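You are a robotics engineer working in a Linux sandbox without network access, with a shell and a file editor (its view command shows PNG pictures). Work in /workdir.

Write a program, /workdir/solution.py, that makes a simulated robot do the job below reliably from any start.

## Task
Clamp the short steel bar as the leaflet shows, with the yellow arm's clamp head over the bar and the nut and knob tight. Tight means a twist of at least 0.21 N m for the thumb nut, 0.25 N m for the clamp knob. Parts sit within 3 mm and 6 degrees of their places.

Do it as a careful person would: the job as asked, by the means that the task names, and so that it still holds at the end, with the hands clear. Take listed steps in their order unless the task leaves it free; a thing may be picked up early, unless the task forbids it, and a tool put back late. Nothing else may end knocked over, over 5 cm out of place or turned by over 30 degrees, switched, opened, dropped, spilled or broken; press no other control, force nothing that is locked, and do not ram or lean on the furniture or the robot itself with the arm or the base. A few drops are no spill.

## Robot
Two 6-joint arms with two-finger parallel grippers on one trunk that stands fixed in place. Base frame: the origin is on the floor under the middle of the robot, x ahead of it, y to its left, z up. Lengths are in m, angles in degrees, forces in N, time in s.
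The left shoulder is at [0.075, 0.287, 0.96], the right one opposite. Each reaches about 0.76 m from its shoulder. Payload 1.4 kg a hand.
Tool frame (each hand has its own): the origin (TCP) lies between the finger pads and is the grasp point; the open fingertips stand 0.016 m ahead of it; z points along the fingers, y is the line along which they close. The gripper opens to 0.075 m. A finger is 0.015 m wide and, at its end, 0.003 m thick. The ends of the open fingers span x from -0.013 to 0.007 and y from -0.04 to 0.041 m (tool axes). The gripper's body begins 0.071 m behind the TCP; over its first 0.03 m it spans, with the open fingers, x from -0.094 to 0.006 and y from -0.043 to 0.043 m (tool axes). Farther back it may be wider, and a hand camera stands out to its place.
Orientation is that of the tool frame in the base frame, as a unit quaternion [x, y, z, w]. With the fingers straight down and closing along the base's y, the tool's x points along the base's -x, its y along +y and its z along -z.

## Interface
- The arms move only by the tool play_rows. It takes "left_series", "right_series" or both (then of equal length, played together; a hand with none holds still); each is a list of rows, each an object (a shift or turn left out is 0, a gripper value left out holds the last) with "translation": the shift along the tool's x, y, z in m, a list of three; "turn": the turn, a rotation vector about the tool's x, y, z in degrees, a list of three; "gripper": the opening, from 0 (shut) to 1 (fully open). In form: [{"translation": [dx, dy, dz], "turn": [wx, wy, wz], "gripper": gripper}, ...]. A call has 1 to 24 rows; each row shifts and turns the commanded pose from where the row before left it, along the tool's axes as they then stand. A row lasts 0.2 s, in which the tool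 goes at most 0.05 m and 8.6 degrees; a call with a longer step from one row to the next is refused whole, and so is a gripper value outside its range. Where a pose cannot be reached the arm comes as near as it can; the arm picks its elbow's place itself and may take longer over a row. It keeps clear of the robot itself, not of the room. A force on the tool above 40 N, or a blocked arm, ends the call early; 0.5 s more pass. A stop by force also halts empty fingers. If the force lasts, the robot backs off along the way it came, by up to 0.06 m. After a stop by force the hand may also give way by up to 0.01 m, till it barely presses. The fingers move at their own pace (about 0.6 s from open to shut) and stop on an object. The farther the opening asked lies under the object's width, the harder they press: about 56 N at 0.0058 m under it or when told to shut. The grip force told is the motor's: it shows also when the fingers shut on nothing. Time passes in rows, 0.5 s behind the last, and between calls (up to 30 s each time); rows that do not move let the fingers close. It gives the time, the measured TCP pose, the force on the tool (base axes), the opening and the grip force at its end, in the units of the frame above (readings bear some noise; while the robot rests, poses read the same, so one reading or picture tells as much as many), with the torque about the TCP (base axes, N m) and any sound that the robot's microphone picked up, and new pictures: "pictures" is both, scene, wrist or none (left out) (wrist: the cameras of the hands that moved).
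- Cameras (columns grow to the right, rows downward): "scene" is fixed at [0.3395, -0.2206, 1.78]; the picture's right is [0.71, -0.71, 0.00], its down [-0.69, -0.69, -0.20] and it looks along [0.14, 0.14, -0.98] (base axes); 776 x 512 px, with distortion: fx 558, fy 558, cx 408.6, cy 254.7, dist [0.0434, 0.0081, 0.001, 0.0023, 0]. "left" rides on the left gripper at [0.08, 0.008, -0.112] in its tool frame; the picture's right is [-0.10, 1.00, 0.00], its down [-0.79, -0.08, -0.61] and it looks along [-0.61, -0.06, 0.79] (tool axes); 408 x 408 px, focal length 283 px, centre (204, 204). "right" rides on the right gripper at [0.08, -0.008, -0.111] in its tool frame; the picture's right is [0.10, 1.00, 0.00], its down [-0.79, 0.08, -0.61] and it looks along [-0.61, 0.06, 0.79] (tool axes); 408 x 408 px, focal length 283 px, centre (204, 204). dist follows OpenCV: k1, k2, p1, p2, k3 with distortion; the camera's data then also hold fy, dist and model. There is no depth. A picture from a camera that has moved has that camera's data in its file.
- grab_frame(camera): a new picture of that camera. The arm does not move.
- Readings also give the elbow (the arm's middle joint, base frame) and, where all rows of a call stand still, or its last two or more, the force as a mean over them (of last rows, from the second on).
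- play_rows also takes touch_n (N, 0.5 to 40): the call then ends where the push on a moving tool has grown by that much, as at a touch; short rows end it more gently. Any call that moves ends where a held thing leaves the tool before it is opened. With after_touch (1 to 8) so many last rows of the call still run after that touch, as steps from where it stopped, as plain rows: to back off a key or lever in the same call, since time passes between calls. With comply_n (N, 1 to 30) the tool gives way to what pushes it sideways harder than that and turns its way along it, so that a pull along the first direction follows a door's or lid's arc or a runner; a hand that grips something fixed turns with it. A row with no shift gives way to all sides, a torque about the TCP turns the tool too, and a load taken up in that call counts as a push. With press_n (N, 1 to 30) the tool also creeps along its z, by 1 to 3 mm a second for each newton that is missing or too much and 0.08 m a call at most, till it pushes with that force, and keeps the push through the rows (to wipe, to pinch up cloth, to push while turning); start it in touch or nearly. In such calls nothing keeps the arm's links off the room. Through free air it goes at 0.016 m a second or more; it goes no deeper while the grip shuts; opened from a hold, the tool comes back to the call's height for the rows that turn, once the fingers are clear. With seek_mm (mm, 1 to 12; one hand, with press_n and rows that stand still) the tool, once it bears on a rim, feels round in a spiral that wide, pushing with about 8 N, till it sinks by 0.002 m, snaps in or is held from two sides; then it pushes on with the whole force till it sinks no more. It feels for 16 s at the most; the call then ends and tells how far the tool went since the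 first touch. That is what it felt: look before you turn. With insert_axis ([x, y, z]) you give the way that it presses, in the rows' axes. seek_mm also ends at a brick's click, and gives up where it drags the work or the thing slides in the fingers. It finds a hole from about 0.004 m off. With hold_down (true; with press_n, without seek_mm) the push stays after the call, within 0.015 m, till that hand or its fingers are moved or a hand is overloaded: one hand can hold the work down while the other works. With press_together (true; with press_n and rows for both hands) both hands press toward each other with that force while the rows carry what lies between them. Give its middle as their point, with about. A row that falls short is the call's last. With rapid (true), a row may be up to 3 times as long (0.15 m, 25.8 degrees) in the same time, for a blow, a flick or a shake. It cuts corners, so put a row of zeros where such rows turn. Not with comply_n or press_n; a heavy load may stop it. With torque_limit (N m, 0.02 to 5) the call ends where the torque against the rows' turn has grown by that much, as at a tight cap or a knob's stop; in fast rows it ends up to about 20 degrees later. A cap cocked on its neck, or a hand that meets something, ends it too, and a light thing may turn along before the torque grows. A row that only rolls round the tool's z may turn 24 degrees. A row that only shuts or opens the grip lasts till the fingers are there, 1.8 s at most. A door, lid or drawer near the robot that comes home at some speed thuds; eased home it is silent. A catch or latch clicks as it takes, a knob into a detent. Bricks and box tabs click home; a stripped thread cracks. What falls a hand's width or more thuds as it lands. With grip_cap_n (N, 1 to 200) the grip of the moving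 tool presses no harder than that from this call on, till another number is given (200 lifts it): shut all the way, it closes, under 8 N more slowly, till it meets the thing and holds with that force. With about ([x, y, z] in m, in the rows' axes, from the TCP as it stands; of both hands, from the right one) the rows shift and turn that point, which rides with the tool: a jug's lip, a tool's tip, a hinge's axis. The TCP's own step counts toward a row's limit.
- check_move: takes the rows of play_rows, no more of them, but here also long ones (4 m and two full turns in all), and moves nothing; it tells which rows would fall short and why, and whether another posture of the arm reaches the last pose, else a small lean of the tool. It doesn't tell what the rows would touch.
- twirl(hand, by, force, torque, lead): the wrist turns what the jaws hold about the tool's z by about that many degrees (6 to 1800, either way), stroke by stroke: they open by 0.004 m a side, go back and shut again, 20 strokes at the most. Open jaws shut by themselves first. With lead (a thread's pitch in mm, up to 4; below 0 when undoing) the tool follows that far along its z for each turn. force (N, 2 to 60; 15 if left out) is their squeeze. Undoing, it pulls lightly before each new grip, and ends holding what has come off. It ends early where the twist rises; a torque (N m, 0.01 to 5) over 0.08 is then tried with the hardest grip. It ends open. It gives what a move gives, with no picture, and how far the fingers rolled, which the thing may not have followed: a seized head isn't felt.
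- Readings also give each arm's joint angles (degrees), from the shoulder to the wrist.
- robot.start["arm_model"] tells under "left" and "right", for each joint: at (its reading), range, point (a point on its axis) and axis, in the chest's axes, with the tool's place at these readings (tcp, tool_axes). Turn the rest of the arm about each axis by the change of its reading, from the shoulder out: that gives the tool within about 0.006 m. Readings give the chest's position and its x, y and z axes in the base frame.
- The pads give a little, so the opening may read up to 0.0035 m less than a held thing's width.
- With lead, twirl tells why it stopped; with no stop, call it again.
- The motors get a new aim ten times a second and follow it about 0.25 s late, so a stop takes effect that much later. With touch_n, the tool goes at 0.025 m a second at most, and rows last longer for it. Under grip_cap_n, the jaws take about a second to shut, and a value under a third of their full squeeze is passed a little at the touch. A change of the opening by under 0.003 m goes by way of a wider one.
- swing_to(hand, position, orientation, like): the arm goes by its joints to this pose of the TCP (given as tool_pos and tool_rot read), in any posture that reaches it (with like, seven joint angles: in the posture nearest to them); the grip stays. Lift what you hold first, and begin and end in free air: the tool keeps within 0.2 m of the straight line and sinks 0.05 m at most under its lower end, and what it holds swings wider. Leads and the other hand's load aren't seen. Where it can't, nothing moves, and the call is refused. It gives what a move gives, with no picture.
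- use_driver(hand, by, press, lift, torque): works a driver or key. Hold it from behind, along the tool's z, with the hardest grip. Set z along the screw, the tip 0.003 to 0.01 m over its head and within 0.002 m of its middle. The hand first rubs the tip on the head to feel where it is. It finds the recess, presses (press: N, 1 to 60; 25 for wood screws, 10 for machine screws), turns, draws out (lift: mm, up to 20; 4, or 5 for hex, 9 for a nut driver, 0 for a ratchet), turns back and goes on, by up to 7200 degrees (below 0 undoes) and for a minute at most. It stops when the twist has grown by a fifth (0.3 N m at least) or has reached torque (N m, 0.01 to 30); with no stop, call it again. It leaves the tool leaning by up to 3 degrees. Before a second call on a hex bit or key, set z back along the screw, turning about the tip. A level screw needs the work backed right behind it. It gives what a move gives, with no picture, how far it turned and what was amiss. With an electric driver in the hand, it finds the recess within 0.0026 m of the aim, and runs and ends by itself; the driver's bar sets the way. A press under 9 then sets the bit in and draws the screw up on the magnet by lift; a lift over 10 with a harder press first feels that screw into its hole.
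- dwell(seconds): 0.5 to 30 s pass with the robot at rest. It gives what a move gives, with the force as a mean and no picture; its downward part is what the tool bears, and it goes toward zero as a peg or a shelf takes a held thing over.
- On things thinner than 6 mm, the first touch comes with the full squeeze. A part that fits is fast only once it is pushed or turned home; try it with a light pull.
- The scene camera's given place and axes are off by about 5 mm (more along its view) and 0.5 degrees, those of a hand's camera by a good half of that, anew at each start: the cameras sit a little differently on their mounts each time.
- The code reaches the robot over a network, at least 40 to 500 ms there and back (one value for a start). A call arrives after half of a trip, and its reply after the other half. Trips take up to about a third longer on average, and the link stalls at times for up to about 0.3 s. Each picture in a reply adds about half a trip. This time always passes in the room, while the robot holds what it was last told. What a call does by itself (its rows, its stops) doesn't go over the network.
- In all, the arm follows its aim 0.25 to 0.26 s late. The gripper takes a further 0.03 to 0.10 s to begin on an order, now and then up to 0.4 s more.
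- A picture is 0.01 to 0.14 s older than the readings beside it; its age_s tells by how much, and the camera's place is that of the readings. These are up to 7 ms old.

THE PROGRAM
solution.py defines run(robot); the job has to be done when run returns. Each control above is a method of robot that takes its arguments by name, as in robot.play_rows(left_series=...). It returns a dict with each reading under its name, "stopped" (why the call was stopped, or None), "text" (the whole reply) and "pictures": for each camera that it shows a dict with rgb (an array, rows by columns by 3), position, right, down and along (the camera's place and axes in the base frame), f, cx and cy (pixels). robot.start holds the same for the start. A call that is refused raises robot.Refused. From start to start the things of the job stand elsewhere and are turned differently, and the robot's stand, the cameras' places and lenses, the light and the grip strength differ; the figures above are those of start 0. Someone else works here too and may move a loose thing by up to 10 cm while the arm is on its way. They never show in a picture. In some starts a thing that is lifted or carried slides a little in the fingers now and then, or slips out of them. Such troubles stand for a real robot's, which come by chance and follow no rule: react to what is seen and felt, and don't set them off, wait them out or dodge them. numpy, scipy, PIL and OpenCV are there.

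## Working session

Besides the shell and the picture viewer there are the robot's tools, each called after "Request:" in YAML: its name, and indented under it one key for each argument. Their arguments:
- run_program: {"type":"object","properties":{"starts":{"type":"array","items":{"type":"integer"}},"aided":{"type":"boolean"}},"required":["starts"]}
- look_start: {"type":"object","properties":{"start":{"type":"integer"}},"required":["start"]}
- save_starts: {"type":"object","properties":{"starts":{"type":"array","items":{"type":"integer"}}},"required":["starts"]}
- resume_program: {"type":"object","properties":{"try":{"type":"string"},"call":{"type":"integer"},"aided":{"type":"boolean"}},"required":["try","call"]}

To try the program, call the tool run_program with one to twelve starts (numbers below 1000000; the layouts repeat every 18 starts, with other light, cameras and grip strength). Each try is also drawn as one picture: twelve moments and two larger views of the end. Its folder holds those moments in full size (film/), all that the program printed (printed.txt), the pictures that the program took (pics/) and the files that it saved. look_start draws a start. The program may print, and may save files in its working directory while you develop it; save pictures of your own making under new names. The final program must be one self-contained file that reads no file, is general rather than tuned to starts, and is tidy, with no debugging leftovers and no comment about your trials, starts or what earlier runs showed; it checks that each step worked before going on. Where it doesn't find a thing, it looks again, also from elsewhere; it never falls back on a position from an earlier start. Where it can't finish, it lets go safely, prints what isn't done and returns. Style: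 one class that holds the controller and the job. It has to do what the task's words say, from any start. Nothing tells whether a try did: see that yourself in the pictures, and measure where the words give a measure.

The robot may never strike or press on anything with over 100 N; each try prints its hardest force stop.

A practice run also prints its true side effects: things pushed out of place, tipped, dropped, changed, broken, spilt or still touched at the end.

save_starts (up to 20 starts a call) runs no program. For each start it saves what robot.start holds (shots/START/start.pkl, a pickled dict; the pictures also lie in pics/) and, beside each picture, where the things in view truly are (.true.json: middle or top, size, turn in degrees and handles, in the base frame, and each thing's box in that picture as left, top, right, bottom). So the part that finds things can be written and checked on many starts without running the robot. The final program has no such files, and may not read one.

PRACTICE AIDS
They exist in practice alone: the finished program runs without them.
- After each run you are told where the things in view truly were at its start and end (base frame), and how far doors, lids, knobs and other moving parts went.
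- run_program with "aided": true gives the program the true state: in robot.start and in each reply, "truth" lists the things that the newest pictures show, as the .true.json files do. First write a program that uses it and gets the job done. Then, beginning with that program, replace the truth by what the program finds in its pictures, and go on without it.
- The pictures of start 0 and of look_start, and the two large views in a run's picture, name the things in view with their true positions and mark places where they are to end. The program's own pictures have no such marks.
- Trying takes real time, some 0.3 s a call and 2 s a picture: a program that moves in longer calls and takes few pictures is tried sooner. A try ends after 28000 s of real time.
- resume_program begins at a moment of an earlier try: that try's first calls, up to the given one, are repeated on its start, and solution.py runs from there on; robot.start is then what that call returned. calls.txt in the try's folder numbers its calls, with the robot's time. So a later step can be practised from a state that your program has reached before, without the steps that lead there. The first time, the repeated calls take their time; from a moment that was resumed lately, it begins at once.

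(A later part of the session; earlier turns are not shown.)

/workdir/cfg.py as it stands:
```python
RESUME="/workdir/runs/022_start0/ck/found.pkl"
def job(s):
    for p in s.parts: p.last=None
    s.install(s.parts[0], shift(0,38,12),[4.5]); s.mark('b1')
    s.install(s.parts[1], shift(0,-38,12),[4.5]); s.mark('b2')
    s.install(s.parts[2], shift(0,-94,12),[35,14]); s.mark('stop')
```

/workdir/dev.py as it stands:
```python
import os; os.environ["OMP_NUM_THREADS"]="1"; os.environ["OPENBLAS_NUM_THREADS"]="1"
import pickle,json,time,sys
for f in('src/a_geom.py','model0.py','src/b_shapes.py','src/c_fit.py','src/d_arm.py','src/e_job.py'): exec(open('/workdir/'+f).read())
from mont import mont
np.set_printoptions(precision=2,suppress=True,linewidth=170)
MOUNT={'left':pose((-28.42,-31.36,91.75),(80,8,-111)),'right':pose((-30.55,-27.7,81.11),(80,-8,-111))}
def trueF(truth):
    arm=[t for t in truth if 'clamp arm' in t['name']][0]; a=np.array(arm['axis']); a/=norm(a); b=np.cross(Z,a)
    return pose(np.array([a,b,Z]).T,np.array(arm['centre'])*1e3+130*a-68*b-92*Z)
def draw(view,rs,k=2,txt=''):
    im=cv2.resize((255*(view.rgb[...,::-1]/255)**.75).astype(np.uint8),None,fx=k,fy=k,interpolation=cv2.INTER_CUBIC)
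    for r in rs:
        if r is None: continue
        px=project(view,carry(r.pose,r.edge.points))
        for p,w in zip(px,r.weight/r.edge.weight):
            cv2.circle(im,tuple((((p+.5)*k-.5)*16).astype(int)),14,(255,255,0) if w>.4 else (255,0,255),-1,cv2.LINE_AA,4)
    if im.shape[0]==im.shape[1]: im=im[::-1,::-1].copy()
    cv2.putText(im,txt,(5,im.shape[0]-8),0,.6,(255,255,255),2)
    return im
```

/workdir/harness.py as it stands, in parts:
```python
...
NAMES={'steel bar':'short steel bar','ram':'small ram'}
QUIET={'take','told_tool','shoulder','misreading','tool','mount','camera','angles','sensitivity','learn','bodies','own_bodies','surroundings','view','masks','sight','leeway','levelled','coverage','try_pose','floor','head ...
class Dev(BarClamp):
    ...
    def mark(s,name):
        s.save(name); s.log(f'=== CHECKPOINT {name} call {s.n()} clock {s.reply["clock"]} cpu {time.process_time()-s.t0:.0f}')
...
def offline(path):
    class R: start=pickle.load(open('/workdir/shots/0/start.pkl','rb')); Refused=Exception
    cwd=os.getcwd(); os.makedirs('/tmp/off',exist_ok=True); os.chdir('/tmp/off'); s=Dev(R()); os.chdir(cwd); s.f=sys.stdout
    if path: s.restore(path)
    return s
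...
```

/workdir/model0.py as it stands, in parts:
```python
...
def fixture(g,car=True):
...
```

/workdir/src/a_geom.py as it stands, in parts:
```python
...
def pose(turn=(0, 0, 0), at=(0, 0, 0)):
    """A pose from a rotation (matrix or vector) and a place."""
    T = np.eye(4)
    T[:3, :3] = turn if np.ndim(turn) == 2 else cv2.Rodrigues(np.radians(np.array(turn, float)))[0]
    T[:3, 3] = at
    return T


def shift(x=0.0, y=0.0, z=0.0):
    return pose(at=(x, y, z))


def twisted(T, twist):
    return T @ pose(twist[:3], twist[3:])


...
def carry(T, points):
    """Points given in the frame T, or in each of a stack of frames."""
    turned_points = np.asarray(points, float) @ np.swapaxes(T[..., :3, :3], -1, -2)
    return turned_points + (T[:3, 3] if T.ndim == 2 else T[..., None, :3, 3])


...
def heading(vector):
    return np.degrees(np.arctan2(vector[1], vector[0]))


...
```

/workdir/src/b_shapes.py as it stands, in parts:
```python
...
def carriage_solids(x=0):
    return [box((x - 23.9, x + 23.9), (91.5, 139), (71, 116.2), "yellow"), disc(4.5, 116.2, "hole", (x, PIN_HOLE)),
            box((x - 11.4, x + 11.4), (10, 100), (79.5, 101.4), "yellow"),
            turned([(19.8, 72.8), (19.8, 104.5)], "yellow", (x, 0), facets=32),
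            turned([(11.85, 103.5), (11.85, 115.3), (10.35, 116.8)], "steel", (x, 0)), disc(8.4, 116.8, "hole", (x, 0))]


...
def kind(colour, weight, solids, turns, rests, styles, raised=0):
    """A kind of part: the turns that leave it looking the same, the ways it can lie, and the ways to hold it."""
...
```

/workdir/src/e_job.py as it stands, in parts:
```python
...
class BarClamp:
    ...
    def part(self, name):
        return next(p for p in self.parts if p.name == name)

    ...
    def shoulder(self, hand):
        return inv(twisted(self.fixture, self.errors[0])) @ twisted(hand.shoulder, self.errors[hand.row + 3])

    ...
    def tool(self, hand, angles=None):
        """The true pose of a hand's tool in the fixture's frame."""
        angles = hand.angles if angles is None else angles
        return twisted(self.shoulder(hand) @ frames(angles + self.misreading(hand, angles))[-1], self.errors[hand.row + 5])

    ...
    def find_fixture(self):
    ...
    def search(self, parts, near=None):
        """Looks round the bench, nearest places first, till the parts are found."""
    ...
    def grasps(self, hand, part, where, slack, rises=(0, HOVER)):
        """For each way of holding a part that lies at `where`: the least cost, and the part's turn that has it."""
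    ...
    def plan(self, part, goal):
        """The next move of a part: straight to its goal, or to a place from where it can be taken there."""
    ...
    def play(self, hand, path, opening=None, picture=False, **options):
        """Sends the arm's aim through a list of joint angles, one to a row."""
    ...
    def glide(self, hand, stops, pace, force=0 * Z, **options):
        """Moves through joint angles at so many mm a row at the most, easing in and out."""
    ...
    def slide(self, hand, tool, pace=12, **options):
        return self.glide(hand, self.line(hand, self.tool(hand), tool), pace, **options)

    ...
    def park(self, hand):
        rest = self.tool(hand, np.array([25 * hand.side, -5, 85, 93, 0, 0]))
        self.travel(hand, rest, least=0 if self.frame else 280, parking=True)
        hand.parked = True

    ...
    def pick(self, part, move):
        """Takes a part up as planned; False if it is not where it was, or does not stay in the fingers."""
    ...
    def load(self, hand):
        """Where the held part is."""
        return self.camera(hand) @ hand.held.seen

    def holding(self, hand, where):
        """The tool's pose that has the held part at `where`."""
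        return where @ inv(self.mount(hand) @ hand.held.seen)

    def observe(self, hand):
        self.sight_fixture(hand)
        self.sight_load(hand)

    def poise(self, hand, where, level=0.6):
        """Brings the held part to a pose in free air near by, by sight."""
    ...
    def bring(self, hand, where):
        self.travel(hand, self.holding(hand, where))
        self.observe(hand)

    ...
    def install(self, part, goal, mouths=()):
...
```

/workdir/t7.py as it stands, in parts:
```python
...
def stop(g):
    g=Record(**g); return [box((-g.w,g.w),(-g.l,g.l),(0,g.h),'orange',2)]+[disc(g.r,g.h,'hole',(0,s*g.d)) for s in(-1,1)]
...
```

Request:
resume_program:
  try: "022_start0"
  call: 4
  aided: true

```text
start 0: the program ran to its end; ended at 262 s after 148 calls; force stops 0; side effects: none; picture: runs/023_start0/film.png
truly, at the start (base frame, m): vee block middle [0.281, 0.017, 0.755], turned 48.0 degrees; vee block middle [0.231, 0.169, 0.755], turned -17.0 degrees; end stop middle [0.43, 0.236, 0.753], turned -115.0 degrees; short steel bar middle [0.361, 0.113, 0.76], turned -45.0 degrees; index pin middle [0.636, -0.177, 0.767], turned -45.0 degrees; small ram middle [0.679, -0.219, 0.776], turned -45.0 degrees; thumb nut middle [0.588, -0.274, 0.748], turned -10.0 degrees; clamp knob middle [0.67, -0.344, 0.754], turned -77.0 degrees; small clamp arm middle [0.483, 0.073, 0.832], slid to 0.0 (shut 0.0, open 0.164)
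truly, at the end (base frame, m): vee block middle [0.553, -0.04, 0.767], turned -45.0 degrees; vee block middle [0.5, -0.094, 0.767], turned -44.0 degrees; end stop middle [0.46, -0.133, 0.765], turned 135.0 degrees; short steel bar middle [0.361, 0.113, 0.76], turned -45.0 degrees; index pin middle [0.636, -0.177, 0.767], turned -45.0 degrees; small ram middle [0.679, -0.219, 0.776], turned -45.0 degrees; thumb nut middle [0.588, -0.274, 0.748], turned -10.0 degrees; clamp knob middle [0.67, -0.344, 0.754], turned -77.0 degrees; small clamp arm middle [0.483, 0.073, 0.832], slid to 0.0001 (shut 0.0, open 0.164); shaft collar middle [0.155, 0.488, 0.748], turned -45.0 degrees; flat parts box right back ear middle [0.043, 0.549, 0.741], turned to 0.0 degrees (shut 90.0, open 0.0); flat parts box right lid wing middle [0.093, 0.613, 0.741], turned to 0.0 degrees (shut 90.0, open 0.0); flat parts box right side middle [-0.015, 0.492, 0.741], turned to 0.0 degrees (shut 90.0, open 0.0); leaflet middle [0.236, 0.78, 0.873], turned -45.0 degrees; leaflet middle [0.77, 0.179, 0.873], turned -41.0 degrees
truly, parts that move: small clamp arm slides from 0 (shut) to 164 (open) mm: 0 at the start, 0 to 0.1 on the way, 0.1 at the end; flat parts box right back ear turns from 90 (shut) to 0 (open) degrees: 0 at the start, 0 to 0 on the way, 0 at the end; flat parts box right lid wing turns from 90 (shut) to 0 (open) degrees: 0 at the start, 0 to 0 on the way, 0 at the end; flat parts box right side turns from 90 (shut) to 0 (open) degrees: 0 at the start, 0 to 0 on the way, 0 at the end; flat parts box right front ear turns from 90 (shut) to 0 (open) degrees: -0 at the start, -0 to -0 on the way, -0 at the end
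```

```bash
cd /workdir && W=170 ./o . 400 | grep -v "fix fit" | head -130
```

```text
/workdir/runs/023_start0
>install vee block <0.0 38.0 12.0 y0 t0> [4.50] @4
 >search [vee block] None @4
 >plan vee block <0.0 38.0 12.0 y0 t0> @4
 <plan move(right lean30 w45 cost3.1 to<0.0 38.0 12.0 y180 t0> direct) 0.1s
 >pick vee block move(right lean30 w45 cost3.1 to<0.0 38.0 12.0 y180 t0> direct) @4
  travel @5 right <-228.7 -114.9 69.2 y3 t30> True
    = vee block <-234.1 -115.3 0.0 y93 t0> sh0.68 cov0.98 sc0.00 true [-233.2 -114.4   15. ] y93 t0 err [-0.8 -0.9  0.2]
  settle True @6 [ 0.3 -1.9  1.5]
    = vee block <-234.1 -115.4 0.0 y94 t0> sh0.63 cov0.95 sc0.00 true [-233.2 -114.4   15. ] y93 t0 err [-0.8 -1.   0.2]
  settle True @11 [ 0.1 -0.4  0.5]
    = vee block <-234.0 -115.4 0.0 y94 t0> sh0.58 cov0.97 sc0.00 true [-233.2 -114.4   15. ] y93 t0 err [-0.8 -1.   0.2]
  settle True @12 [ 0.7 -0.1  0.1]
  #14 play_rows  <-227.6 -112.4 73.8 y4 t30> F [0.  0.1 0.1] w0.0 stopped in row 6 (right hand): the held thing left the tool; the commanded pose is now the measured one 
   #15 swing_to  <-227.8 -112.4 73.8 y4 t30> F [0.  0.1 0.6] w0.0  
  >check_grip right @15
  sight_fixture False @17 0.1s
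   = vee block <-235.3 -116.0 0.0 y82 t0> sh0.63 cov0.96 sc2.58 true [-236.8 -115.1   15. ] y82 t0 err [ 1.5 -0.9  0.2]
 >search [vee block] [-233.1 -112.4    0. ] @17
 >plan vee block <0.0 38.0 12.0 y0 t0> @17
 <plan move(right lean30 w45 cost3.0 to<0.0 38.0 12.0 y180 t0> direct) 0.2s
 >pick vee block move(right lean30 w45 cost3.0 to<0.0 38.0 12.0 y180 t0> direct) @17
  travel @18 right <-230.0 -116.8 69.2 y-8 t30> True
   sight_fixture False @18 0.1s
    = vee block <-237.0 -115.8 0.0 y82 t0> sh0.72 cov0.99 sc0.00 true [-236.8 -115.1   15. ] y82 t0 err [-0.2 -0.7  0.2]
  settle True @19 [-0.2 -0.6  2.6]
    = vee block <-237.1 -116.0 0.0 y82 t0> sh0.62 cov0.96 sc0.00 true [-236.8 -115.1   15. ] y82 t0 err [-0.4 -0.8  0.2]
  settle True @22 [0.9 0.3 1.4]
    = vee block <-237.2 -115.9 0.0 y82 t0> sh0.56 cov0.93 sc0.00 true [-236.8 -115.1   15. ] y82 t0 err [-0.4 -0.8  0.2]
  settle True @24 [-0.2  0.9  0.8]
   >check_grip right @26
   load <-236.6 -116.5 43.3 y-98 t0> inhand [ 0.2 -0.1 -0.1 -0.2  0.2  0.1] w44.6 true [-236.8 -116.6   57. ] y82 t0 err [0.2 0.1 1.5]
 <pick True 3.4s
 >lower right <0.0 38.0 12.0 y180 t0> [4.50] @26
  >bring right <0.0 38.0 38.5 y180 t0> @26
   travel @27 right <-0.2 32.8 62.6 y-90 t30> True
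    >check_grip right @27
    load <0.3 34.4 38.5 y-180 t1> inhand [-0.2 -0.4  0.3 -0.3  0.2 -0.1] w44.6 true [ 0.1 35.5 53. ] y0 t0 err [ 0.3 -1.   0.7]
  >sink right <0.0 38.0 12.0 y180 t0> 4.50 @27
   >poise right <0.0 38.0 19.5 y180 t0> @27
    settle True @30 [ 0.9 -0.6  0.5]
     >check_grip right @31
     load <2.7 36.0 19.3 y-180 t0> inhand [-0.3 -0.6  0.6 -0.1  0.1 -0.1] w44.6 true [ 2.2 36.2 34. ] y0 t1 err [ 0.5 -0.2  0.5]
    settle True @34 [-0.4 -0.3 -0.5]
   >check_grip right @37
   load <0.0 37.8 12.7 y-180 t0> inhand [-0.4 -0.7  0.8 -0.1 -0.3 -0.1] w44.6 true [-0.6 37.6 27. ] y-1 t1 err [0.6 0.1 0.9]
 <lower None 3.0s
 >release right @37
   = vee block <-0.1 38.0 12.0 y179 t0> sh0.61 cov0.84 sc0.00 true [-0.6 37.6 27. ] y0 t0 err [0.5 0.4 0.2]
<install None 12.3s
=== CHECKPOINT b1 call 40 clock 74.4 cpu 13
>install vee block <0.0 -38.0 12.0 y0 t0> [4.50] @40
 >search [vee block] None @40
 >plan vee block <0.0 -38.0 12.0 y0 t0> @40
 <plan move(left lean-20 w25 cost6.4 to<-330.0 -50.0 0.0 y30 t0> relay) 2.5s
 >pick vee block move(left lean-20 w25 cost6.4 to<-330.0 -50.0 0.0 y30 t0> relay) @40
    travel @41 right <52.0 -412.3 283.8 y-161 t5> True
  travel @42 left <-364.7 -35.8 66.0 y-151 t20> True
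   sight_fixture False @42 0.0s
    = vee block <-380.9 -47.4 0.0 y28 t0> sh0.63 cov0.98 sc0.00 true [-376.1  -42.3   15. ] y28 t0 err [-4.8 -5.1  0.2]
  settle True @44 [-1.7 -1.2 -2.3]
  sight_fixture False @45 0.1s
    = vee block <-380.5 -47.6 0.0 y28 t0> sh0.69 cov0.98 sc0.00 true [-376.1  -42.3   15. ] y28 t0 err [-4.4 -5.3  0.2]
  settle True @50 [ 0.9 -0.1 -1.2]
  sight_fixture False @51 0.0s
    = vee block <-380.7 -47.5 0.0 y28 t0> sh0.61 cov1.00 sc0.00 true [-376.1  -42.3   15. ] y28 t0 err [-4.7 -5.2  0.2]
  settle True @51 [ 1.4  0.1 -1.3]
   >check_grip left @53
   load <-380.9 -48.2 39.9 y27 t2> inhand [-0.5  1.3 -0.5 -1.8  0.1  1.7] w24.8 true [-376.8  -43.    54. ] y28 t0 err [-3.8 -4.8  1.1]
 <pick True 2.6s
 >lower left <-330.0 -50.0 0.0 y30 t0> [] @53
  >bring left <-330.0 -50.0 22.0 y30 t0> @53
   travel @54 left <-315.6 -41.8 41.7 y-149 t19> True
   sight_fixture False @54 0.0s
    >check_grip left @54
    load <-331.4 -51.1 14.7 y30 t0> inhand [-0.4  1.1 -0.5 -2.2  0.2  1.6] w24.8 true [-326.6  -48.    28. ] y30 t4 err [-4.9 -3.2  1.9]
  >poise left <-330.0 -50.0 4.0 y30 t0> 1 @54
   settle True @59 [-0.1 -1.3 -1.1]
   sight_fixture False @60 0.0s
    >check_grip left @60
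    load <-329.6 -50.7 2.9 y30 t1> inhand [-0.3  0.1 -0.6 -1.8  0.2  1.2] w24.8 true [-325.2  -48.    16. ] y30 t4 err [-4.6 -2.8  2.1]
   settle True @60 [ 0.2 -0.9 -0.9]
  sight_fixture False @66 0.0s
   >check_grip left @66
   load <-331.0 -50.9 1.0 y30 t0> inhand [-0.3 -0.4 -0.7 -1.6  0.2  0.9] w24.8 true [-326.6  -48.    16. ] y31 t2 err [-4.4 -2.8  0.2]
 >release left @66
  sight_fixture False @69 0.1s
   = vee block <-331.1 -52.6 0.0 y30 t0> sh0.62 cov1.00 sc0.00 true [-326.6  -48.    15. ] y31 t0 err [-4.5 -4.7  0.2]
 >search [vee block] None @69
 >plan vee block <0.0 -38.0 12.0 y0 t0> @69
 <plan move(right lean10 w45 cost2.0 to<0.0 -38.0 12.0 y180 t0> direct) 0.1s
 >pick vee block move(right lean10 w45 cost2.0 to<0.0 -38.0 12.0 y180 t0> direct) @69
    travel @70 left <-517.5 140.1 285.1 y-106 t5> True
  travel @71 right <-329.7 -55.1 70.6 y-60 t10> True
   sight_fixture False @71 0.0s
    = vee block <-326.4 -48.4 0.0 y30 t0> sh0.67 cov0.99 sc0.00 true [-326.6  -48.    15. ] y31 t0 err [ 0.1 -0.5  0.2]
  settle True @73 [-1.1 -0.4  0.1]
  sight_fixture False @74 0.0s
    = vee block <-326.5 -48.7 0.0 y31 t0> sh0.63 cov0.98 sc0.00 true [-326.6  -48.    15. ] y31 t0 err [ 0.1 -0.8  0.2]
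  settle True @76 [-0.4  1.1  0.2]
  sight_fixture False @77 0.0s
    = vee block <-326.4 -49.0 0.0 y31 t0> sh0.61 cov0.98 sc0.00 true [-326.6  -48.    15. ] y31 t0 err [ 0.1 -1.   0.2]
  settle True @77 [-0.   0.6 -0.2]
   >check_grip right @79
   load <-326.5 -48.8 40.8 y-149 t1> inhand [-1.2  0.1 -0.1  0.  -0.8  0.3] w44.8 true [-327.3  -48.7   55. ] y31 t1 err [ 0.9 -0.3  1. ]
 <pick True 2.6s
 >lower right <0.0 -38.0 12.0 y180 t0> [4.50] @79
  >bring right <0.0 -38.0 38.5 y180 t0> @79
   travel @80 right <0.1 -41.2 63.9 y-90 t9> True
    >check_grip right @80
    load <0.2 -38.2 33.6 y179 t1> inhand [-1.4  0.2 -0.5  0.1 -1.  -0.1] w44.8 true [  0.1 -38.1  48. ] y0 t1 err [-0.  -0.2  0.8]
  >sink right <0.0 -38.0 12.0 y180 t0> 4.50 @80
   >poise right <0.0 -38.0 19.5 y180 t0> @80
    settle True @82 [0.3 0.7 1.1]
     >check_grip right @83
     load <0.5 -37.2 20.4 y180 t0> inhand [-1.3  0.3 -0.6  0.1 -1.  -0.1] w44.8 true [  0.1 -36.7  35. ] y0 t2 err [ 0.3 -0.6  0.6]
    settle True @87 [-0.4  0.1 -0.5]
   >check_grip right @90
   load <0.0 -38.0 12.8 y180 t0> inhand [-1.6  0.4 -0.6  0.  -1.3 -0.1] w44.8 true [  0.1 -38.1  27. ] y0 t2 err [-0.1 -0.1  1. ]
 >release right @90
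   = vee block <0.3 -38.2 12.0 y-179 t0> sh0.61 cov0.98 sc0.00 true [  0.1 -38.1  27. ] y1 t0 err [ 0.2 -0.2  0.2]
<install None 13.7s
=== CHECKPOINT b2 call 93 clock 161.2 cpu 26
>install end stop <0.0 -94.0 12.0 y0 t0> [35,14] @93
 >search [end stop] None @93
 >plan end stop <0.0 -94.0 12.0 y0 t0> @93
 <plan move(left lean20 w28 cost10.8 to<-245.0 -120.0 0.0 y30 t0> relay) 1.1s
 >pick end stop move(left lean20 w28 cost10.8 to<-245.0 -120.0 0.0 y30 t0> relay) @93
    travel @94 right <51.2 -411.8 285.1 y-161 t5> True
  travel @95 left <-287.4 144.5 67.0 y-160 t20> True
```

```bash
cd /workdir && sed -i "s/'lead','coax'}/'lead','coax','check_grip','lose'}/" harness.py && W=170 ./o "install end stop" 400 | grep -v "fix fit\|check_grip\|sight_fix" | tail -32; grep CHECKP runs/023_start0/out.txt
```

```text
 >pick end stop move(right lean10 w28 cost1.1 to<0.0 -94.0 12.0 y180 t0> direct) @124
    travel @125 left <-507.9 143.8 285.7 y-105 t5> True
  travel @126 right <-243.8 -120.8 67.6 y-60 t10> True
    = end stop <-246.4 -117.3 0.0 y30 t0> sh0.73 cov0.91 sc0.00 true [-246.  -117.3   13. ] y-150 t0 err [-0.4 -0.   0. ]
  settle True @127 [0.6 2.1 2.5]
    = end stop <-246.3 -117.3 0.0 y29 t0> sh0.69 cov0.91 sc0.00 true [-246.  -117.3   13. ] y-150 t0 err [-0.3 -0.   0. ]
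  settle True @131 [-0.7  0.2  1.1]
    = end stop <-246.2 -117.3 0.0 y30 t0> sh0.64 cov0.91 sc0.00 true [-246.  -117.3   13. ] y-150 t0 err [-0.3 -0.1  0. ]
  settle True @132 [-0.7 -0.6  1. ]
   load <-246.6 -121.0 41.2 y-150 t1> inhand [ 0.9 -0.   0.   0.3  0.2 -0.7] w27.7 true [-245.3 -120.8   54. ] y-150 t1 err [-1.5  0.   0.2]
 <pick True 3.5s
 >lower right <0.0 -94.0 12.0 y180 t0> [35,14] @134
  >bring right <0.0 -94.0 69.0 y180 t0> @134
   travel @135 right <0.3 -97.0 92.3 y-90 t11> True
    load <-2.6 -96.1 66.1 y180 t0> inhand [ 0.7 -0.  -0.2  0.3 -0.  -0.9] w27.7 true [ -2.7 -96.   79. ] y-180 t0 err [ 0.1 -0.   0.2]
  >sink right <0.0 -94.0 12.0 y180 t0> 35 @135
   >poise right <0.0 -94.0 50.0 y180 t0> @135
    settle True @138 [0.3 0.3 0.9]
     load <0.6 -93.7 51.0 y180 t0> inhand [ 0.5  0.  -0.4  0.1 -0.1 -1. ] w27.7 true [  0.8 -93.9  64. ] y-180 t1 err [-0.2  0.1  0.1]
    settle True @139 [0.5 0.1 1. ]
  >sink right <0.0 -94.0 12.0 y180 t0> 14 @140
   >poise right <0.0 -94.0 29.0 y180 t0> @140
    settle True @141 [ 0.2 -0.1 -1.4]
     load <0.1 -94.2 27.1 y-180 t0> inhand [ 0.8  0.1 -0.3  0.2  0.  -1.1] w27.7 true [  0.1 -94.6  40. ] y-179 t0 err [0.  0.5 0.1]
    settle True @146 [-0.2 -0.1 -1.3]
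   load <-0.1 -94.0 12.7 y-180 t0> inhand [ 0.7  0.1 -0.2  0.2  0.1 -0.8] w27.7 true [ -0.6 -93.9  26. ] y-180 t1 err [ 0.4 -0.1 -0.3]
 <lower None 3.7s
 >release right @149
   = end stop <-0.3 -94.1 12.0 y-180 t0> sh0.71 cov0.95 sc0.00 true [ -0.6 -93.9  25. ] y-180 t0 err [ 0.3 -0.2  0. ]
<install None 16.9s
=== CHECKPOINT stop call 152 clock 262.1 cpu 43
=== CHECKPOINT end call 152 clock 262.1 cpu 43
=== CHECKPOINT b1 call 40 clock 74.4 cpu 13
=== CHECKPOINT b2 call 93 clock 161.2 cpu 26
=== CHECKPOINT stop call 152 clock 262.1 cpu 43
=== CHECKPOINT end call 152 clock 262.1 cpu 43
```

View /workdir/runs/023_start0/film.png

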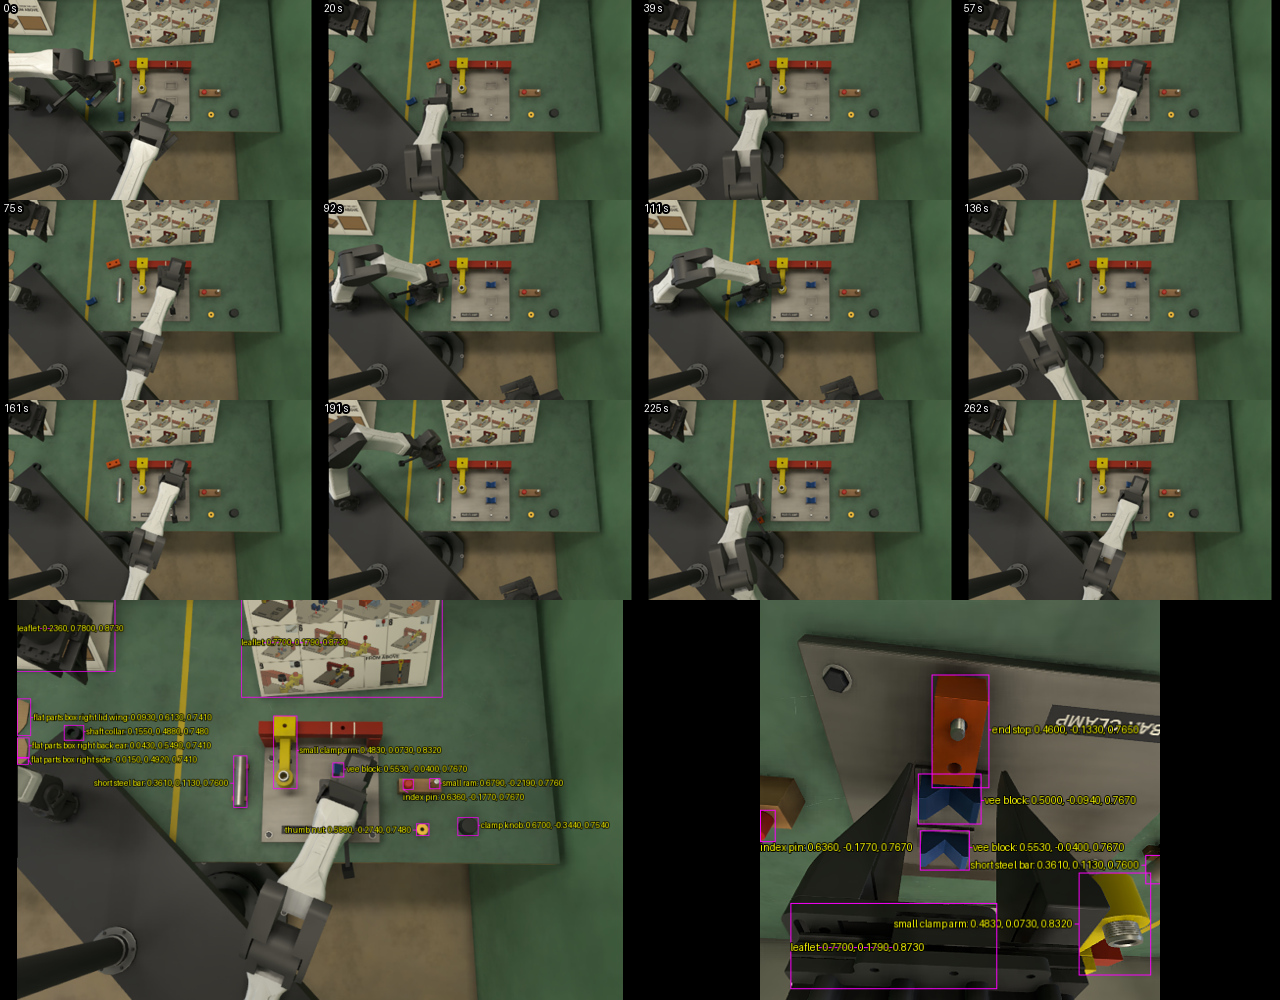

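```bash
cd /workdir && cat > cfg.py <<'EOF'
RESUME="/workdir/runs/023_start0/ck/stop.pkl"
def job(s):
    p=s.part('thumb nut'); goal=shift(0,STUD,47)
    m=s.plan(p,goal); s.pick(p,m); h=m.hand
    s.bring(h,shift(z=22)@m.target); s.poise(h,shift(z=3)@m.target); s.observe(h); s.mark('over')
    s.slide(h, s.holding(h, shift(z=-5) @ m.target), 2, force=-0.5 * Z,picture=True); s.observe(h); s.mark('on')
EOF
```

```text
(no output)
```

Request:
resume_program:
  try: "023_start0"
  call: 152
  aided: true

```text
start 0: the program ran to its end; ended at 260 s after 4 calls; force stops 2, the hardest at 40 N; side effects: none; picture: runs/024_start0/film.png
truly, at the start (base frame, m): vee block middle [0.281, 0.017, 0.755], turned 48.0 degrees; vee block middle [0.231, 0.169, 0.755], turned -17.0 degrees; end stop middle [0.43, 0.236, 0.753], turned -115.0 degrees; short steel bar middle [0.361, 0.113, 0.76], turned -45.0 degrees; index pin middle [0.636, -0.177, 0.767], turned -45.0 degrees; small ram middle [0.679, -0.219, 0.776], turned -45.0 degrees; thumb nut middle [0.588, -0.274, 0.748], turned -10.0 degrees; clamp knob middle [0.67, -0.344, 0.754], turned -77.0 degrees; small clamp arm middle [0.483, 0.073, 0.832], slid to 0.0 (shut 0.0, open 0.164)
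truly, at the end (base frame, m): vee block middle [0.292, -0.017, 0.752], turned 56.0 degrees; vee block middle [0.261, 0.131, 0.755], turned -14.0 degrees; end stop middle [0.426, 0.3, 0.753], turned -122.0 degrees; short steel bar middle [0.358, 0.11, 0.76], turned -45.0 degrees; index pin middle [0.636, -0.177, 0.767], turned -45.0 degrees; thumb nut middle [0.588, -0.274, 0.748], turned -10.0 degrees; clamp knob middle [0.67, -0.344, 0.754], turned -77.0 degrees; shaft collar middle [0.155, 0.488, 0.748], turned -45.0 degrees; small clamp arm middle [0.483, 0.073, 0.832], slid to -0.0 (shut 0.0, open 0.164); flat parts box right back ear middle [0.043, 0.549, 0.741], turned to 0.0 degrees (shut 90.0, open 0.0); flat parts box right lid wing middle [0.093, 0.613, 0.741], turned to 0.0 degrees (shut 90.0, open 0.0); flat parts box right side middle [-0.015, 0.492, 0.741], turned to 0.0 degrees (shut 90.0, open 0.0); leaflet middle [0.236, 0.78, 0.873], turned -45.0 degrees
truly, parts that move: small clamp arm slides from 0 (shut) to 164 (open) mm: 0 at the start, 0 to 0.8 on the way, -0 at the end; flat parts box right back ear turns from 90 (shut) to 0 (open) degrees: 0 at the start, 0 to 0 on the way, 0 at the end; flat parts box right lid wing turns from 90 (shut) to 0 (open) degrees: 0 at the start, 0 to 0 on the way, 0 at the end; flat parts box right side turns from 90 (shut) to 0 (open) degrees: 0 at the start, 0 to 0 on the way, 0 at the end
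Traceback (most recent call last):
  File "/workdir/harness.py", line 139, in run
    try: g['job'](s)
         ~~~~~~~~^^^
  File "<string>", line 5, in job
  File "/workdir/harness.py", line 112, in g
    try: r=f(s,*a,**k)
           ~^^^^^^^^^^
  File "<string>", line 611, in bring
  File "<string>", line 595, in holding
AttributeError: 'NoneType' object has no attribute 'seen'
```

```bash
cd /workdir && W=170 ./o . 400 | grep -v "fix fit" | head -60; ls runs/024_start0/ck
```

```text
/workdir/runs/024_start0
>plan thumb nut <0.0 -110.0 47.0 y0 t0> @152
<plan move(right lean20 w28 cost1.9 to<0.0 -110.0 47.0 y160 t0> direct) 0.1s
>pick thumb nut move(right lean20 w28 cost1.9 to<0.0 -110.0 47.0 y160 t0> direct) @152
  #153 right hand out of reach, approached as far as the arm can: row 6 (row 6: the arm can't take that pose from this posture; short by 0.026 m and 5.0 degrees) | stops 
   #154 swing_to  <201.4 -27.9 278.9 y-112 t41> F [-6.  -1.3 -0.8] w50.3  stops so far: 2, the hardest at 40 N
 travel @154 right <188.6 -105.3 63.5 y-130 t20> False
  sight_fixture False @155 0.0s
 track thumb nut False @155 0.0s
 #156 stops so far: 2, the hardest at 40 N
<pick False 0.4s
>bring right <0.0 -110.0 69.0 y160 t0> @156
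Traceback (most recent call last):
  File "/workdir/harness.py", line 139, in run
    try: g['job'](s)
         ~~~~~~~~^^^
  File "<string>", line 5, in job
  File "/workdir/harness.py", line 112, in g
    try: r=f(s,*a,**k)
           ~^^^^^^^^^^
  File "<string>", line 611, in bring
  File "<string>", line 595, in holding
AttributeError: 'NoneType' object has no attribute 'seen'

=== CHECKPOINT end call 156 clock 259.7 cpu 1
end.pkl
v0153r.pkl
v0155r.pkl
```

```bash
cd /workdir && head -20 runs/023_start0/calls.txt | cut -c1-150; tail -3 runs/023_start0/calls.txt | cut -c1-150;  echo; head -20 runs/024_start0/calls.txt | cut -c1-150; tail -6 runs/024_start0/calls.txt | cut -c1-150
```

```text
1 4.9 s play_rows
2 7.3 s play_rows
3 11.5 s play_rows
4 14.3 s play_rows
5 19.6 s play_rows
6 22.2 s play_rows
7 22.5 s grab_frame
8 24.1 s play_rows
9 25.5 s play_rows
10 26.8 s play_rows
11 28.1 s play_rows
12 28.2 s grab_frame
13 30.6 s play_rows
14 33.2 s play_rows
15 34.1 s swing_to
16 35.7 s play_rows
17 35.9 s grab_frame
18 39.0 s play_rows
19 41.5 s play_rows
20 41.8 s grab_frame
150 258.9 s play_rows
151 260.2 s play_rows
152 262.1 s play_rows

1 4.9 s play_rows
2 7.3 s play_rows
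3 11.5 s play_rows
4 14.3 s play_rows
5 19.4 s play_rows
6 21.9 s play_rows
7 22.2 s grab_frame
8 23.8 s play_rows
9 25.2 s play_rows
10 26.4 s play_rows
11 27.7 s play_rows
12 27.9 s grab_frame
13 30.2 s play_rows
14 32.8 s play_rows
15 33.6 s swing_to
16 35.0 s play_rows
17 35.2 s grab_frame
18 38.3 s play_rows
19 40.7 s play_rows
20 40.9 s grab_frame
151 253.2 s play_rows
152 255.1 s play_rows
153 257.4 s play_rows
154 258.4 s swing_to
155 258.6 s grab_frame
156 259.7 s play_rows
```

View /workdir/runs/024_start0/film.png

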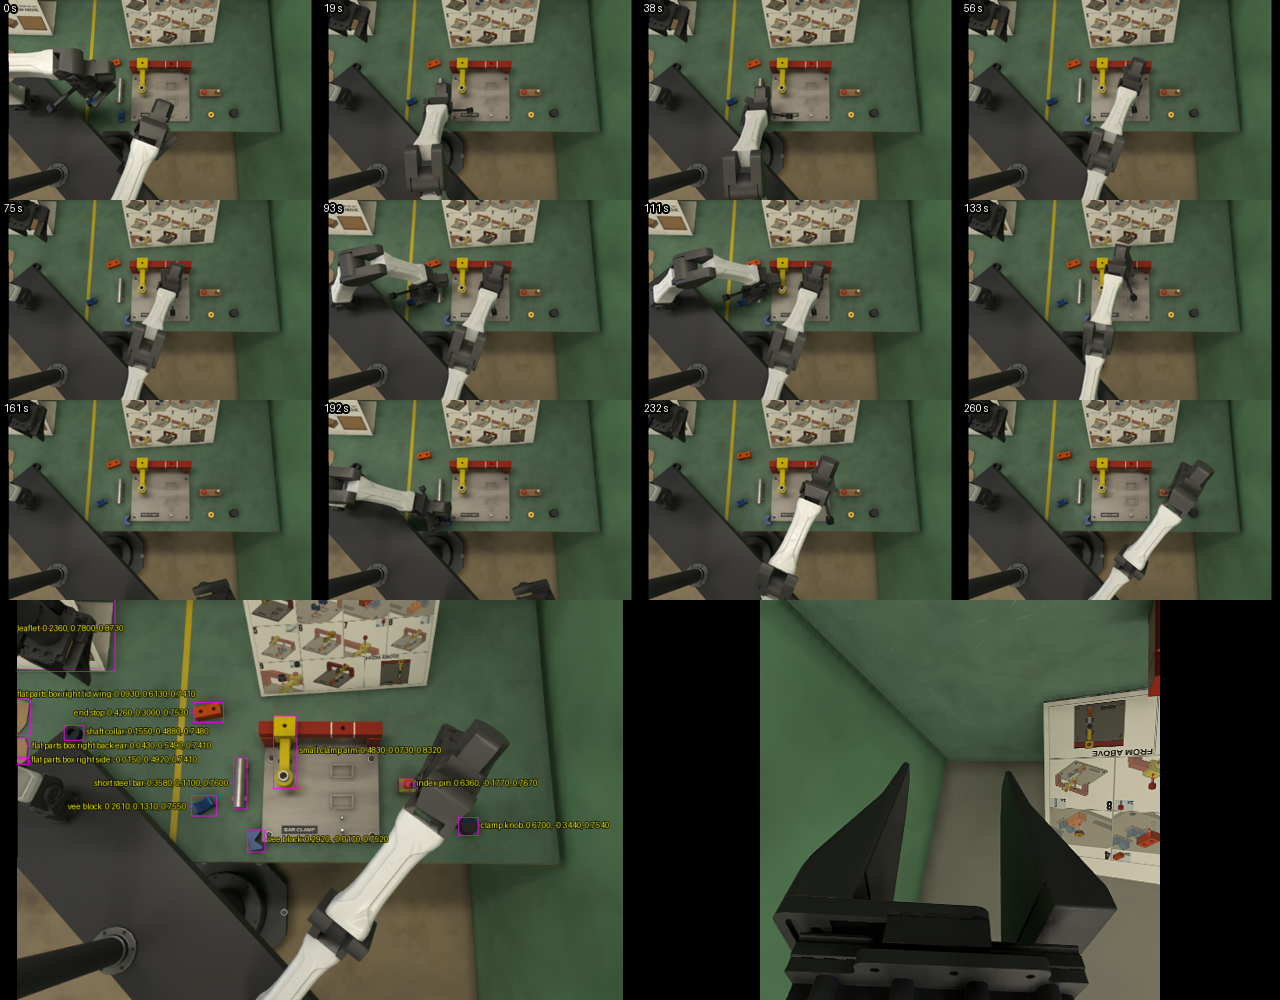

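```bash
cd /workdir && cat > cfg.py <<'EOF'
def job(s):
    s.find_fixture(); s.search(s.parts); s.mark('found')
    s.install(s.parts[0], shift(0,38,12),[4.5]); s.mark('b1')
    s.install(s.parts[1], shift(0,-38,12),[4.5]); s.mark('b2')
    s.install(s.parts[2], shift(0,-94,12),[35,14]); s.mark('stop')
    p=s.part('thumb nut'); goal=shift(0,STUD,47)
    for i in range(3):
        s.search([p],p.last); m=s.plan(p,goal)
        if s.pick(p,m): break
    h=m.hand
    s.bring(h,shift(z=22)@m.target); s.poise(h,shift(z=3)@m.target); s.observe(h); s.mark('over')
    s.slide(h, s.holding(h, shift(z=-5) @ m.target), 2, force=-0.5 * Z,picture=True); s.observe(h); s.mark('on')
EOF
cat > sm <<'EOF'
#!/bin/bash
# sm n : summary of the last n runs
for d in $(ls -d /workdir/runs/* | tail -${1:-1}); do echo "== $d"; grep -E "${P:-CHECKPOINT|stopped|out of reach|Error|Trouble|Dropped|REFUSED|<plan|pick False|track .* False}" $d/out.txt | sed 's/=== CHECKPOINT/CK/; s/^ *//' | cut -c1-${W:-130}; done
EOF
chmod +x sm
```

```text
(no output)
```

Request:
run_program:
  starts: [1,2]
  aided: true

```text
start 1: the program ran to its end; ended at 320 s after 186 calls; force stops 0; side effects: cl nut is still touched; picture: runs/025_start1/film.png
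truly, at the start (base frame, m): vee block middle [0.329, 0.34, 0.755], turned -94.0 degrees; vee block middle [0.256, 0.147, 0.755], turned -67.0 degrees; end stop middle [0.206, 0.241, 0.753], turned 86.0 degrees; short steel bar middle [0.361, 0.183, 0.76], turned -45.0 degrees; index pin middle [0.636, -0.106, 0.767], turned -45.0 degrees; small ram middle [0.679, -0.148, 0.776], turned -45.0 degrees; thumb nut middle [0.534, -0.162, 0.748], turned -137.0 degrees; clamp knob middle [0.699, -0.011, 0.754], turned -61.0 degrees; small clamp arm middle [0.483, 0.143, 0.832], slid to 0.0 (shut 0.0, open 0.164); leaflet middle [0.608, 0.319, 0.873], turned -49.0 degrees; steel pinion middle [0.099, 0.488, 0.748], turned -45.0 degrees
truly, at the end (base frame, m): vee block middle [0.554, 0.031, 0.767], turned -45.0 degrees; vee block middle [0.5, -0.023, 0.767], turned 135.0 degrees; end stop middle [0.46, -0.063, 0.765], turned -45.0 degrees; short steel bar middle [0.361, 0.183, 0.76], turned -45.0 degrees; index pin middle [0.636, -0.106, 0.767], turned -45.0 degrees; thumb nut middle [0.452, -0.072, 0.795], turned -121.0 degrees; clamp knob middle [0.699, -0.011, 0.754], turned -61.0 degrees; small clamp arm middle [0.483, 0.143, 0.832], slid to 0.0 (shut 0.0, open 0.164); shaft collar middle [0.155, 0.559, 0.748], turned -45.0 degrees; leaflet middle [0.608, 0.319, 0.873], turned -49.0 degrees; flat parts box right side middle [-0.015, 0.562, 0.741], turned to 0.0 degrees (shut 90.0, open 0.0)
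truly, parts that move: small clamp arm slides from 0 (shut) to 164 (open) mm: 0 at the start, 0 to 0 on the way, 0 at the end; flat parts box right back ear turns from 90 (shut) to 0 (open) degrees: 0 at the start, 0 to 0 on the way, 0 at the end; flat parts box right side turns from 90 (shut) to 0 (open) degrees: 0 at the start, 0 to 0 on the way, 0 at the end; flat parts box right lid wing turns from 90 (shut) to 0 (open) degrees: 0 at the start, 0 to 0 on the way, 0 at the end; flat parts box right front ear turns from 90 (shut) to 0 (open) degrees: -0 at the start, -0 to -0 on the way, -0 at the end

start 2: the program ran to its end; ended at 310 s after 178 calls; force stops 0; side effects: none; picture: runs/025_start2/film.png
truly, at the start (base frame, m): vee block middle [0.274, 0.261, 0.755], turned -25.0 degrees; vee block middle [0.2, 0.096, 0.755], turned -58.0 degrees; end stop middle [0.402, 0.253, 0.753], turned 70.0 degrees; short steel bar middle [0.326, 0.148, 0.76], turned -45.0 degrees; index pin middle [0.601, -0.141, 0.767], turned -45.0 degrees; small ram middle [0.643, -0.184, 0.776], turned -45.0 degrees; thumb nut middle [0.754, -0.201, 0.748], turned 24.0 degrees; clamp knob middle [0.531, -0.196, 0.754], turned 157.0 degrees; small clamp arm middle [0.447, 0.108, 0.832], slid to 0.0 (shut 0.0, open 0.164)
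truly, at the end (base frame, m): vee block middle [0.518, -0.005, 0.767], turned -45.0 degrees; vee block middle [0.465, -0.059, 0.767], turned -45.0 degrees; end stop middle [0.425, -0.098, 0.765], turned 135.0 degrees; short steel bar middle [0.326, 0.148, 0.76], turned -45.0 degrees; index pin middle [0.601, -0.141, 0.767], turned -45.0 degrees; clamp knob middle [0.531, -0.196, 0.754], turned 157.0 degrees; small clamp arm middle [0.447, 0.108, 0.832], slid to 0.0 (shut 0.0, open 0.164)
truly, parts that move: small clamp arm slides from 0 (shut) to 164 (open) mm: 0 at the start, 0 to 0 on the way, 0 at the end; flat parts box right lid wing turns from 90 (shut) to 0 (open) degrees: 0 at the start, 0 to 0 on the way, 0 at the end
Traceback (most recent call last):
  File "/workdir/harness.py", line 139, in run
    try: g['job'](s)
         ~~~~~~~~^^^
  File "<string>", line 8, in job
  File "/workdir/harness.py", line 112, in g
    try: r=f(s,*a,**k)
           ~^^^^^^^^^^
  File "<string>", line 426, in plan
dev.Trouble: no hand can take the thumb nut to its place
```

```bash
cd /workdir; ./sm 2
```

```text
== /workdir/runs/025_start1
CK found call 7 clock 26.1 cpu 11
<plan move(left lean0 w25 cost9.3 to<-135.0 -75.0 12.0 y-30 t0> relay) 1.2s
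<plan move(right lean30 w45 cost5.0 to<0.0 38.0 12.0 y180 t0> direct) 0.2s
CK b1 call 57 clock 112.2 cpu 27
<plan move(left lean-10 w45 cost5.9 to<-245.0 -120.0 0.0 y30 t0> relay) 1.2s
<plan move(right lean20 w45 cost2.2 to<0.0 -38.0 12.0 y180 t0> direct) 0.1s
CK b2 call 103 clock 191.7 cpu 39
<plan move(left lean-30 w28 cost8.7 to<-245.0 -120.0 0.0 y30 t0> relay) 0.8s
track end stop False @126 0.4s
<plan move(right lean10 w28 cost1.5 to<0.0 -94.0 12.0 y180 t0> direct) 0.0s
CK stop call 165 clock 288.3 cpu 52
<plan move(right lean20 w28 cost1.8 to<0.0 -110.0 47.0 y170 t0> direct) 0.3s
CK over call 185 clock 317.2 cpu 58
CK on call 186 clock 320.1 cpu 59
CK end call 186 clock 320.1 cpu 59
== /workdir/runs/025_start2
CK found call 4 clock 15.3 cpu 8
<plan move(right lean30 w45 cost4.1 to<0.0 38.0 12.0 y180 t0> direct) 0.1s
track steel bar False @5 0.0s
#15 play_rows  <-363.4 52.9 78.2 y-70 t32> F [-0.1  0.  -1. ] w0.3 stopped in row 6 (right hand): the held thing left the tool; th
<plan move(right lean30 w45 cost3.7 to<0.0 38.0 12.0 y180 t0> direct) 0.1s
CK b1 call 56 clock 99.4 cpu 19
<plan move(left lean-20 w25 cost11.8 to<-75.0 -65.0 12.0 y-90 t0> relay) 2.6s
<plan move(right lean10 w45 cost2.0 to<0.0 -38.0 12.0 y180 t0> direct) 0.1s
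CK b2 call 111 clock 198.9 cpu 34
<plan move(left lean30 w28 cost11.7 to<-135.0 -75.0 12.0 y180 t0> relay) 0.7s
<plan move(right lean30 w28 cost2.5 to<0.0 -94.0 12.0 y180 t0> direct) 0.0s
CK stop call 178 clock 310.0 cpu 51
dev.Trouble: no hand can take the thumb nut to its place
CK end call 178 clock 310.0 cpu 52
```

```bash
cd /workdir && cat > t11.py <<'EOF'
from harness import *
import glob
s=offline(None); s.log=lambda *a:None
def setup(s,n):
    th=json.load(open(f'shots/{n}/pics/000_scene.true.json')); th=th['things'] if isinstance(th,dict) else th
    for c in('left','right'):
        o=json.load(open(f'shots/{n}/pics/000_{c}.true.json')); o=o['things'] if isinstance(o,dict) else o
        th+=[t for t in o if t['centre'] not in [u['centre'] for u in th]]
    F=trueF(th); s.fixture=F; s.frame=FIXTURE+carriage_solids(PARKED)
    for p in s.parts: p.pose=None
    for t in th:
        for p in s.parts:
            if p.pose is None and NAMES.get(p.name,p.name)==t['name']:
                c=carry(inv(F),np.array(t['centre'])*1e3); p.pose=pose(Z*(t['yaw']-heading(F[:3,0])),(c[0],c[1],{'steel bar':7.7,'index pin':2}.get(p.name,0))); break
    s.part('holder').pose=shift(185,0,0)
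    return F
if __name__=='__main__':
  for n in range(18):
    F=setup(s,n); o=f'{n:2d} '
    for p in s.parts[:-1]:
        if p.pose is None: o+=f'| {p.name[:5]} ?'; continue
        d=[norm((F@p.pose)[:2,3]-h.shoulder[:2,3]) for h in s.hands]
        c=[s.grasps(h,p,p.pose,22) for h in s.hands] if 0 else None
        w,p.pose=p.pose,None
        c=[s.grasps(h,p,w,22)[0] for h in s.hands]; p.pose=w
        i=int(c[1].min()<c[0].min())
        o+=f'|{p.name.split()[-1][:4]} {"LR"[i]}{min(d):.0f} {p.kind.grips[c[i].argmin()].lean} {c[i].min():.0f}'
    print(o)
EOF
python3 t11.py
```

```text
 0 |bloc L359 0 0|bloc L215 -20 1|stop L375 20 6|nut R529 20 1|bar L354 10 1|pin R589 40 2|ram R624 50 2|knob R611 40 2
 1 |bloc L272 -10 1|bloc L249 -10 1|stop L157 -30 5|nut R494 20 1|bar L323 10 1|pin R608 40 2|ram R637 50 2|knob L701 -40 inf
 2 |bloc L217 -10 1|bloc L247 -20 7|stop L345 30 5|nut L701 -40 inf|bar L306 10 1|pin R564 30 1|ram R594 40 1|knob R482 20 1
 3 |bloc L200 -10 1|bloc L236 -10 1|stop L350 0 1|nut R587 40 2|bar L302 10 1|pin L634 50 2|ram R685 60 3|knob L654 -40 inf
 4 |bloc L295 -20 1|bloc L230 -10 1|stop L214 -10 2|nut R560 30 1|bar L306 10 1|pin R564 30 1|ram R595 40 1|knob L662 -40 inf
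 5 |bloc L260 0 1|bloc L265 -20 19|stop L174 -40 inf|nut L656 -40 inf|bar L306 10 1|pin R564 30 1|ram R595 40 1|knob R451 10 1
 6 |bloc L236 -10 1|bloc L324 30 1|stop L260 30 2|nut R477 10 1|bar L306 10 1|pin R564 30 1|ram R595 40 1|knob R629 40 2
 7 |bloc L260 -20 1|bloc L211 -20 1|stop L269 10 1|nut L656 -40 inf|bar L306 10 1|pin R564 30 1|ram R595 40 1|knob R467 10 1
 8 |bloc L282 -10 0|bloc L427 30 11|stop L219 -10 1|nut R449 10 1|bar L323 10 1|pin R608 40 2|ram R637 50 2|knob R578 30 1Traceback (most recent call last):
  File "/workdir/t11.py", line 19, in <module>
    F=setup(s,n); o=f'{n:2d} '
  File "/workdir/t11.py", line 9, in setup
    F=trueF(th); s.fixture=F; s.frame=FIXTURE+carriage_solids(PARKED)
  File "/workdir/dev.py", line 8, in trueF
    arm=[t for t in truth if 'clamp arm' in t['name']][0]; a=np.array(arm['axis']); a/=norm(a); b=np.cross(Z,a)
        ~~~~~~~~~~~~~~~~~~~~~~~~~~~~~~~~~~~~~~~~~~~~~~^^^
IndexError: list index out of range
```

```bash
cd /workdir && cat > cfg.py <<'EOF'
def job(s):
    s.find_fixture(); h=s.hands[1]; s.park(s.hands[0])
    out=[]
    for i,q in enumerate(([35,-25,105,10,0,90],[35,-25,105,10,0,0])):
        s.glide(h,[np.array(q,float)],42); s.play(h,[np.array(q,float)]*3)
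        pic=s.robot.grab_frame(camera='scene')['pictures']['scene']
        out.append((pic,s.fixture@twisted(np.eye(4),s.errors[0])@s.tool(h),h.opening))
    pickle.dump(out,open('hand.pkl','wb'))
EOF
```

```text
(no output)
```

Request:
run_program:
  starts: [0]
  aided: true

```text
start 0: the program ran to its end; ended at 16 s after 7 calls; force stops 0; side effects: none; picture: runs/026_start0/film.png
truly, at the start (base frame, m): vee block middle [0.281, 0.017, 0.755], turned 48.0 degrees; vee block middle [0.231, 0.169, 0.755], turned -17.0 degrees; end stop middle [0.43, 0.236, 0.753], turned -115.0 degrees; short steel bar middle [0.361, 0.113, 0.76], turned -45.0 degrees; index pin middle [0.636, -0.177, 0.767], turned -45.0 degrees; small ram middle [0.679, -0.219, 0.776], turned -45.0 degrees; thumb nut middle [0.588, -0.274, 0.748], turned -10.0 degrees; clamp knob middle [0.67, -0.344, 0.754], turned -77.0 degrees; small clamp arm middle [0.483, 0.073, 0.832], slid to 0.0 (shut 0.0, open 0.164)
truly, at the end (base frame, m): vee block middle [0.281, 0.017, 0.755], turned 48.0 degrees; vee block middle [0.231, 0.169, 0.755], turned -17.0 degrees; end stop middle [0.43, 0.236, 0.753], turned -115.0 degrees; short steel bar middle [0.361, 0.113, 0.76], turned -45.0 degrees; index pin middle [0.636, -0.177, 0.767], turned -45.0 degrees; small ram middle [0.679, -0.219, 0.776], turned -45.0 degrees; thumb nut middle [0.588, -0.274, 0.748], turned -10.0 degrees; clamp knob middle [0.67, -0.344, 0.754], turned -77.0 degrees; shaft collar middle [0.155, 0.488, 0.748], turned -45.0 degrees; small clamp arm middle [0.483, 0.073, 0.832], slid to 0.0 (shut 0.0, open 0.164); flat parts box right back ear middle [0.043, 0.549, 0.741], turned to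 0.0 degrees (shut 90.0, open 0.0); flat parts box right lid wing middle [0.093, 0.613, 0.741], turned to 0.0 degrees (shut 90.0, open 0.0); flat parts box right side middle [-0.015, 0.492, 0.741], turned to 0.0 degrees (shut 90.0, open 0.0); leaflet middle [0.236, 0.78, 0.873], turned -45.0 degrees
truly, parts that move: small clamp arm slides from 0 (shut) to 164 (open) mm: 0 at the start, 0 to 0 on the way, 0 at the end; flat parts box right back ear turns from 90 (shut) to 0 (open) degrees: 0 at the start, 0 to 0 on the way, 0 at the end; flat parts box right lid wing turns from 90 (shut) to 0 (open) degrees: 0 at the start, 0 to 0 on the way, 0 at the end; flat parts box right side turns from 90 (shut) to 0 (open) degrees: 0 at the start, 0 to 0 on the way, 0 at the end
```

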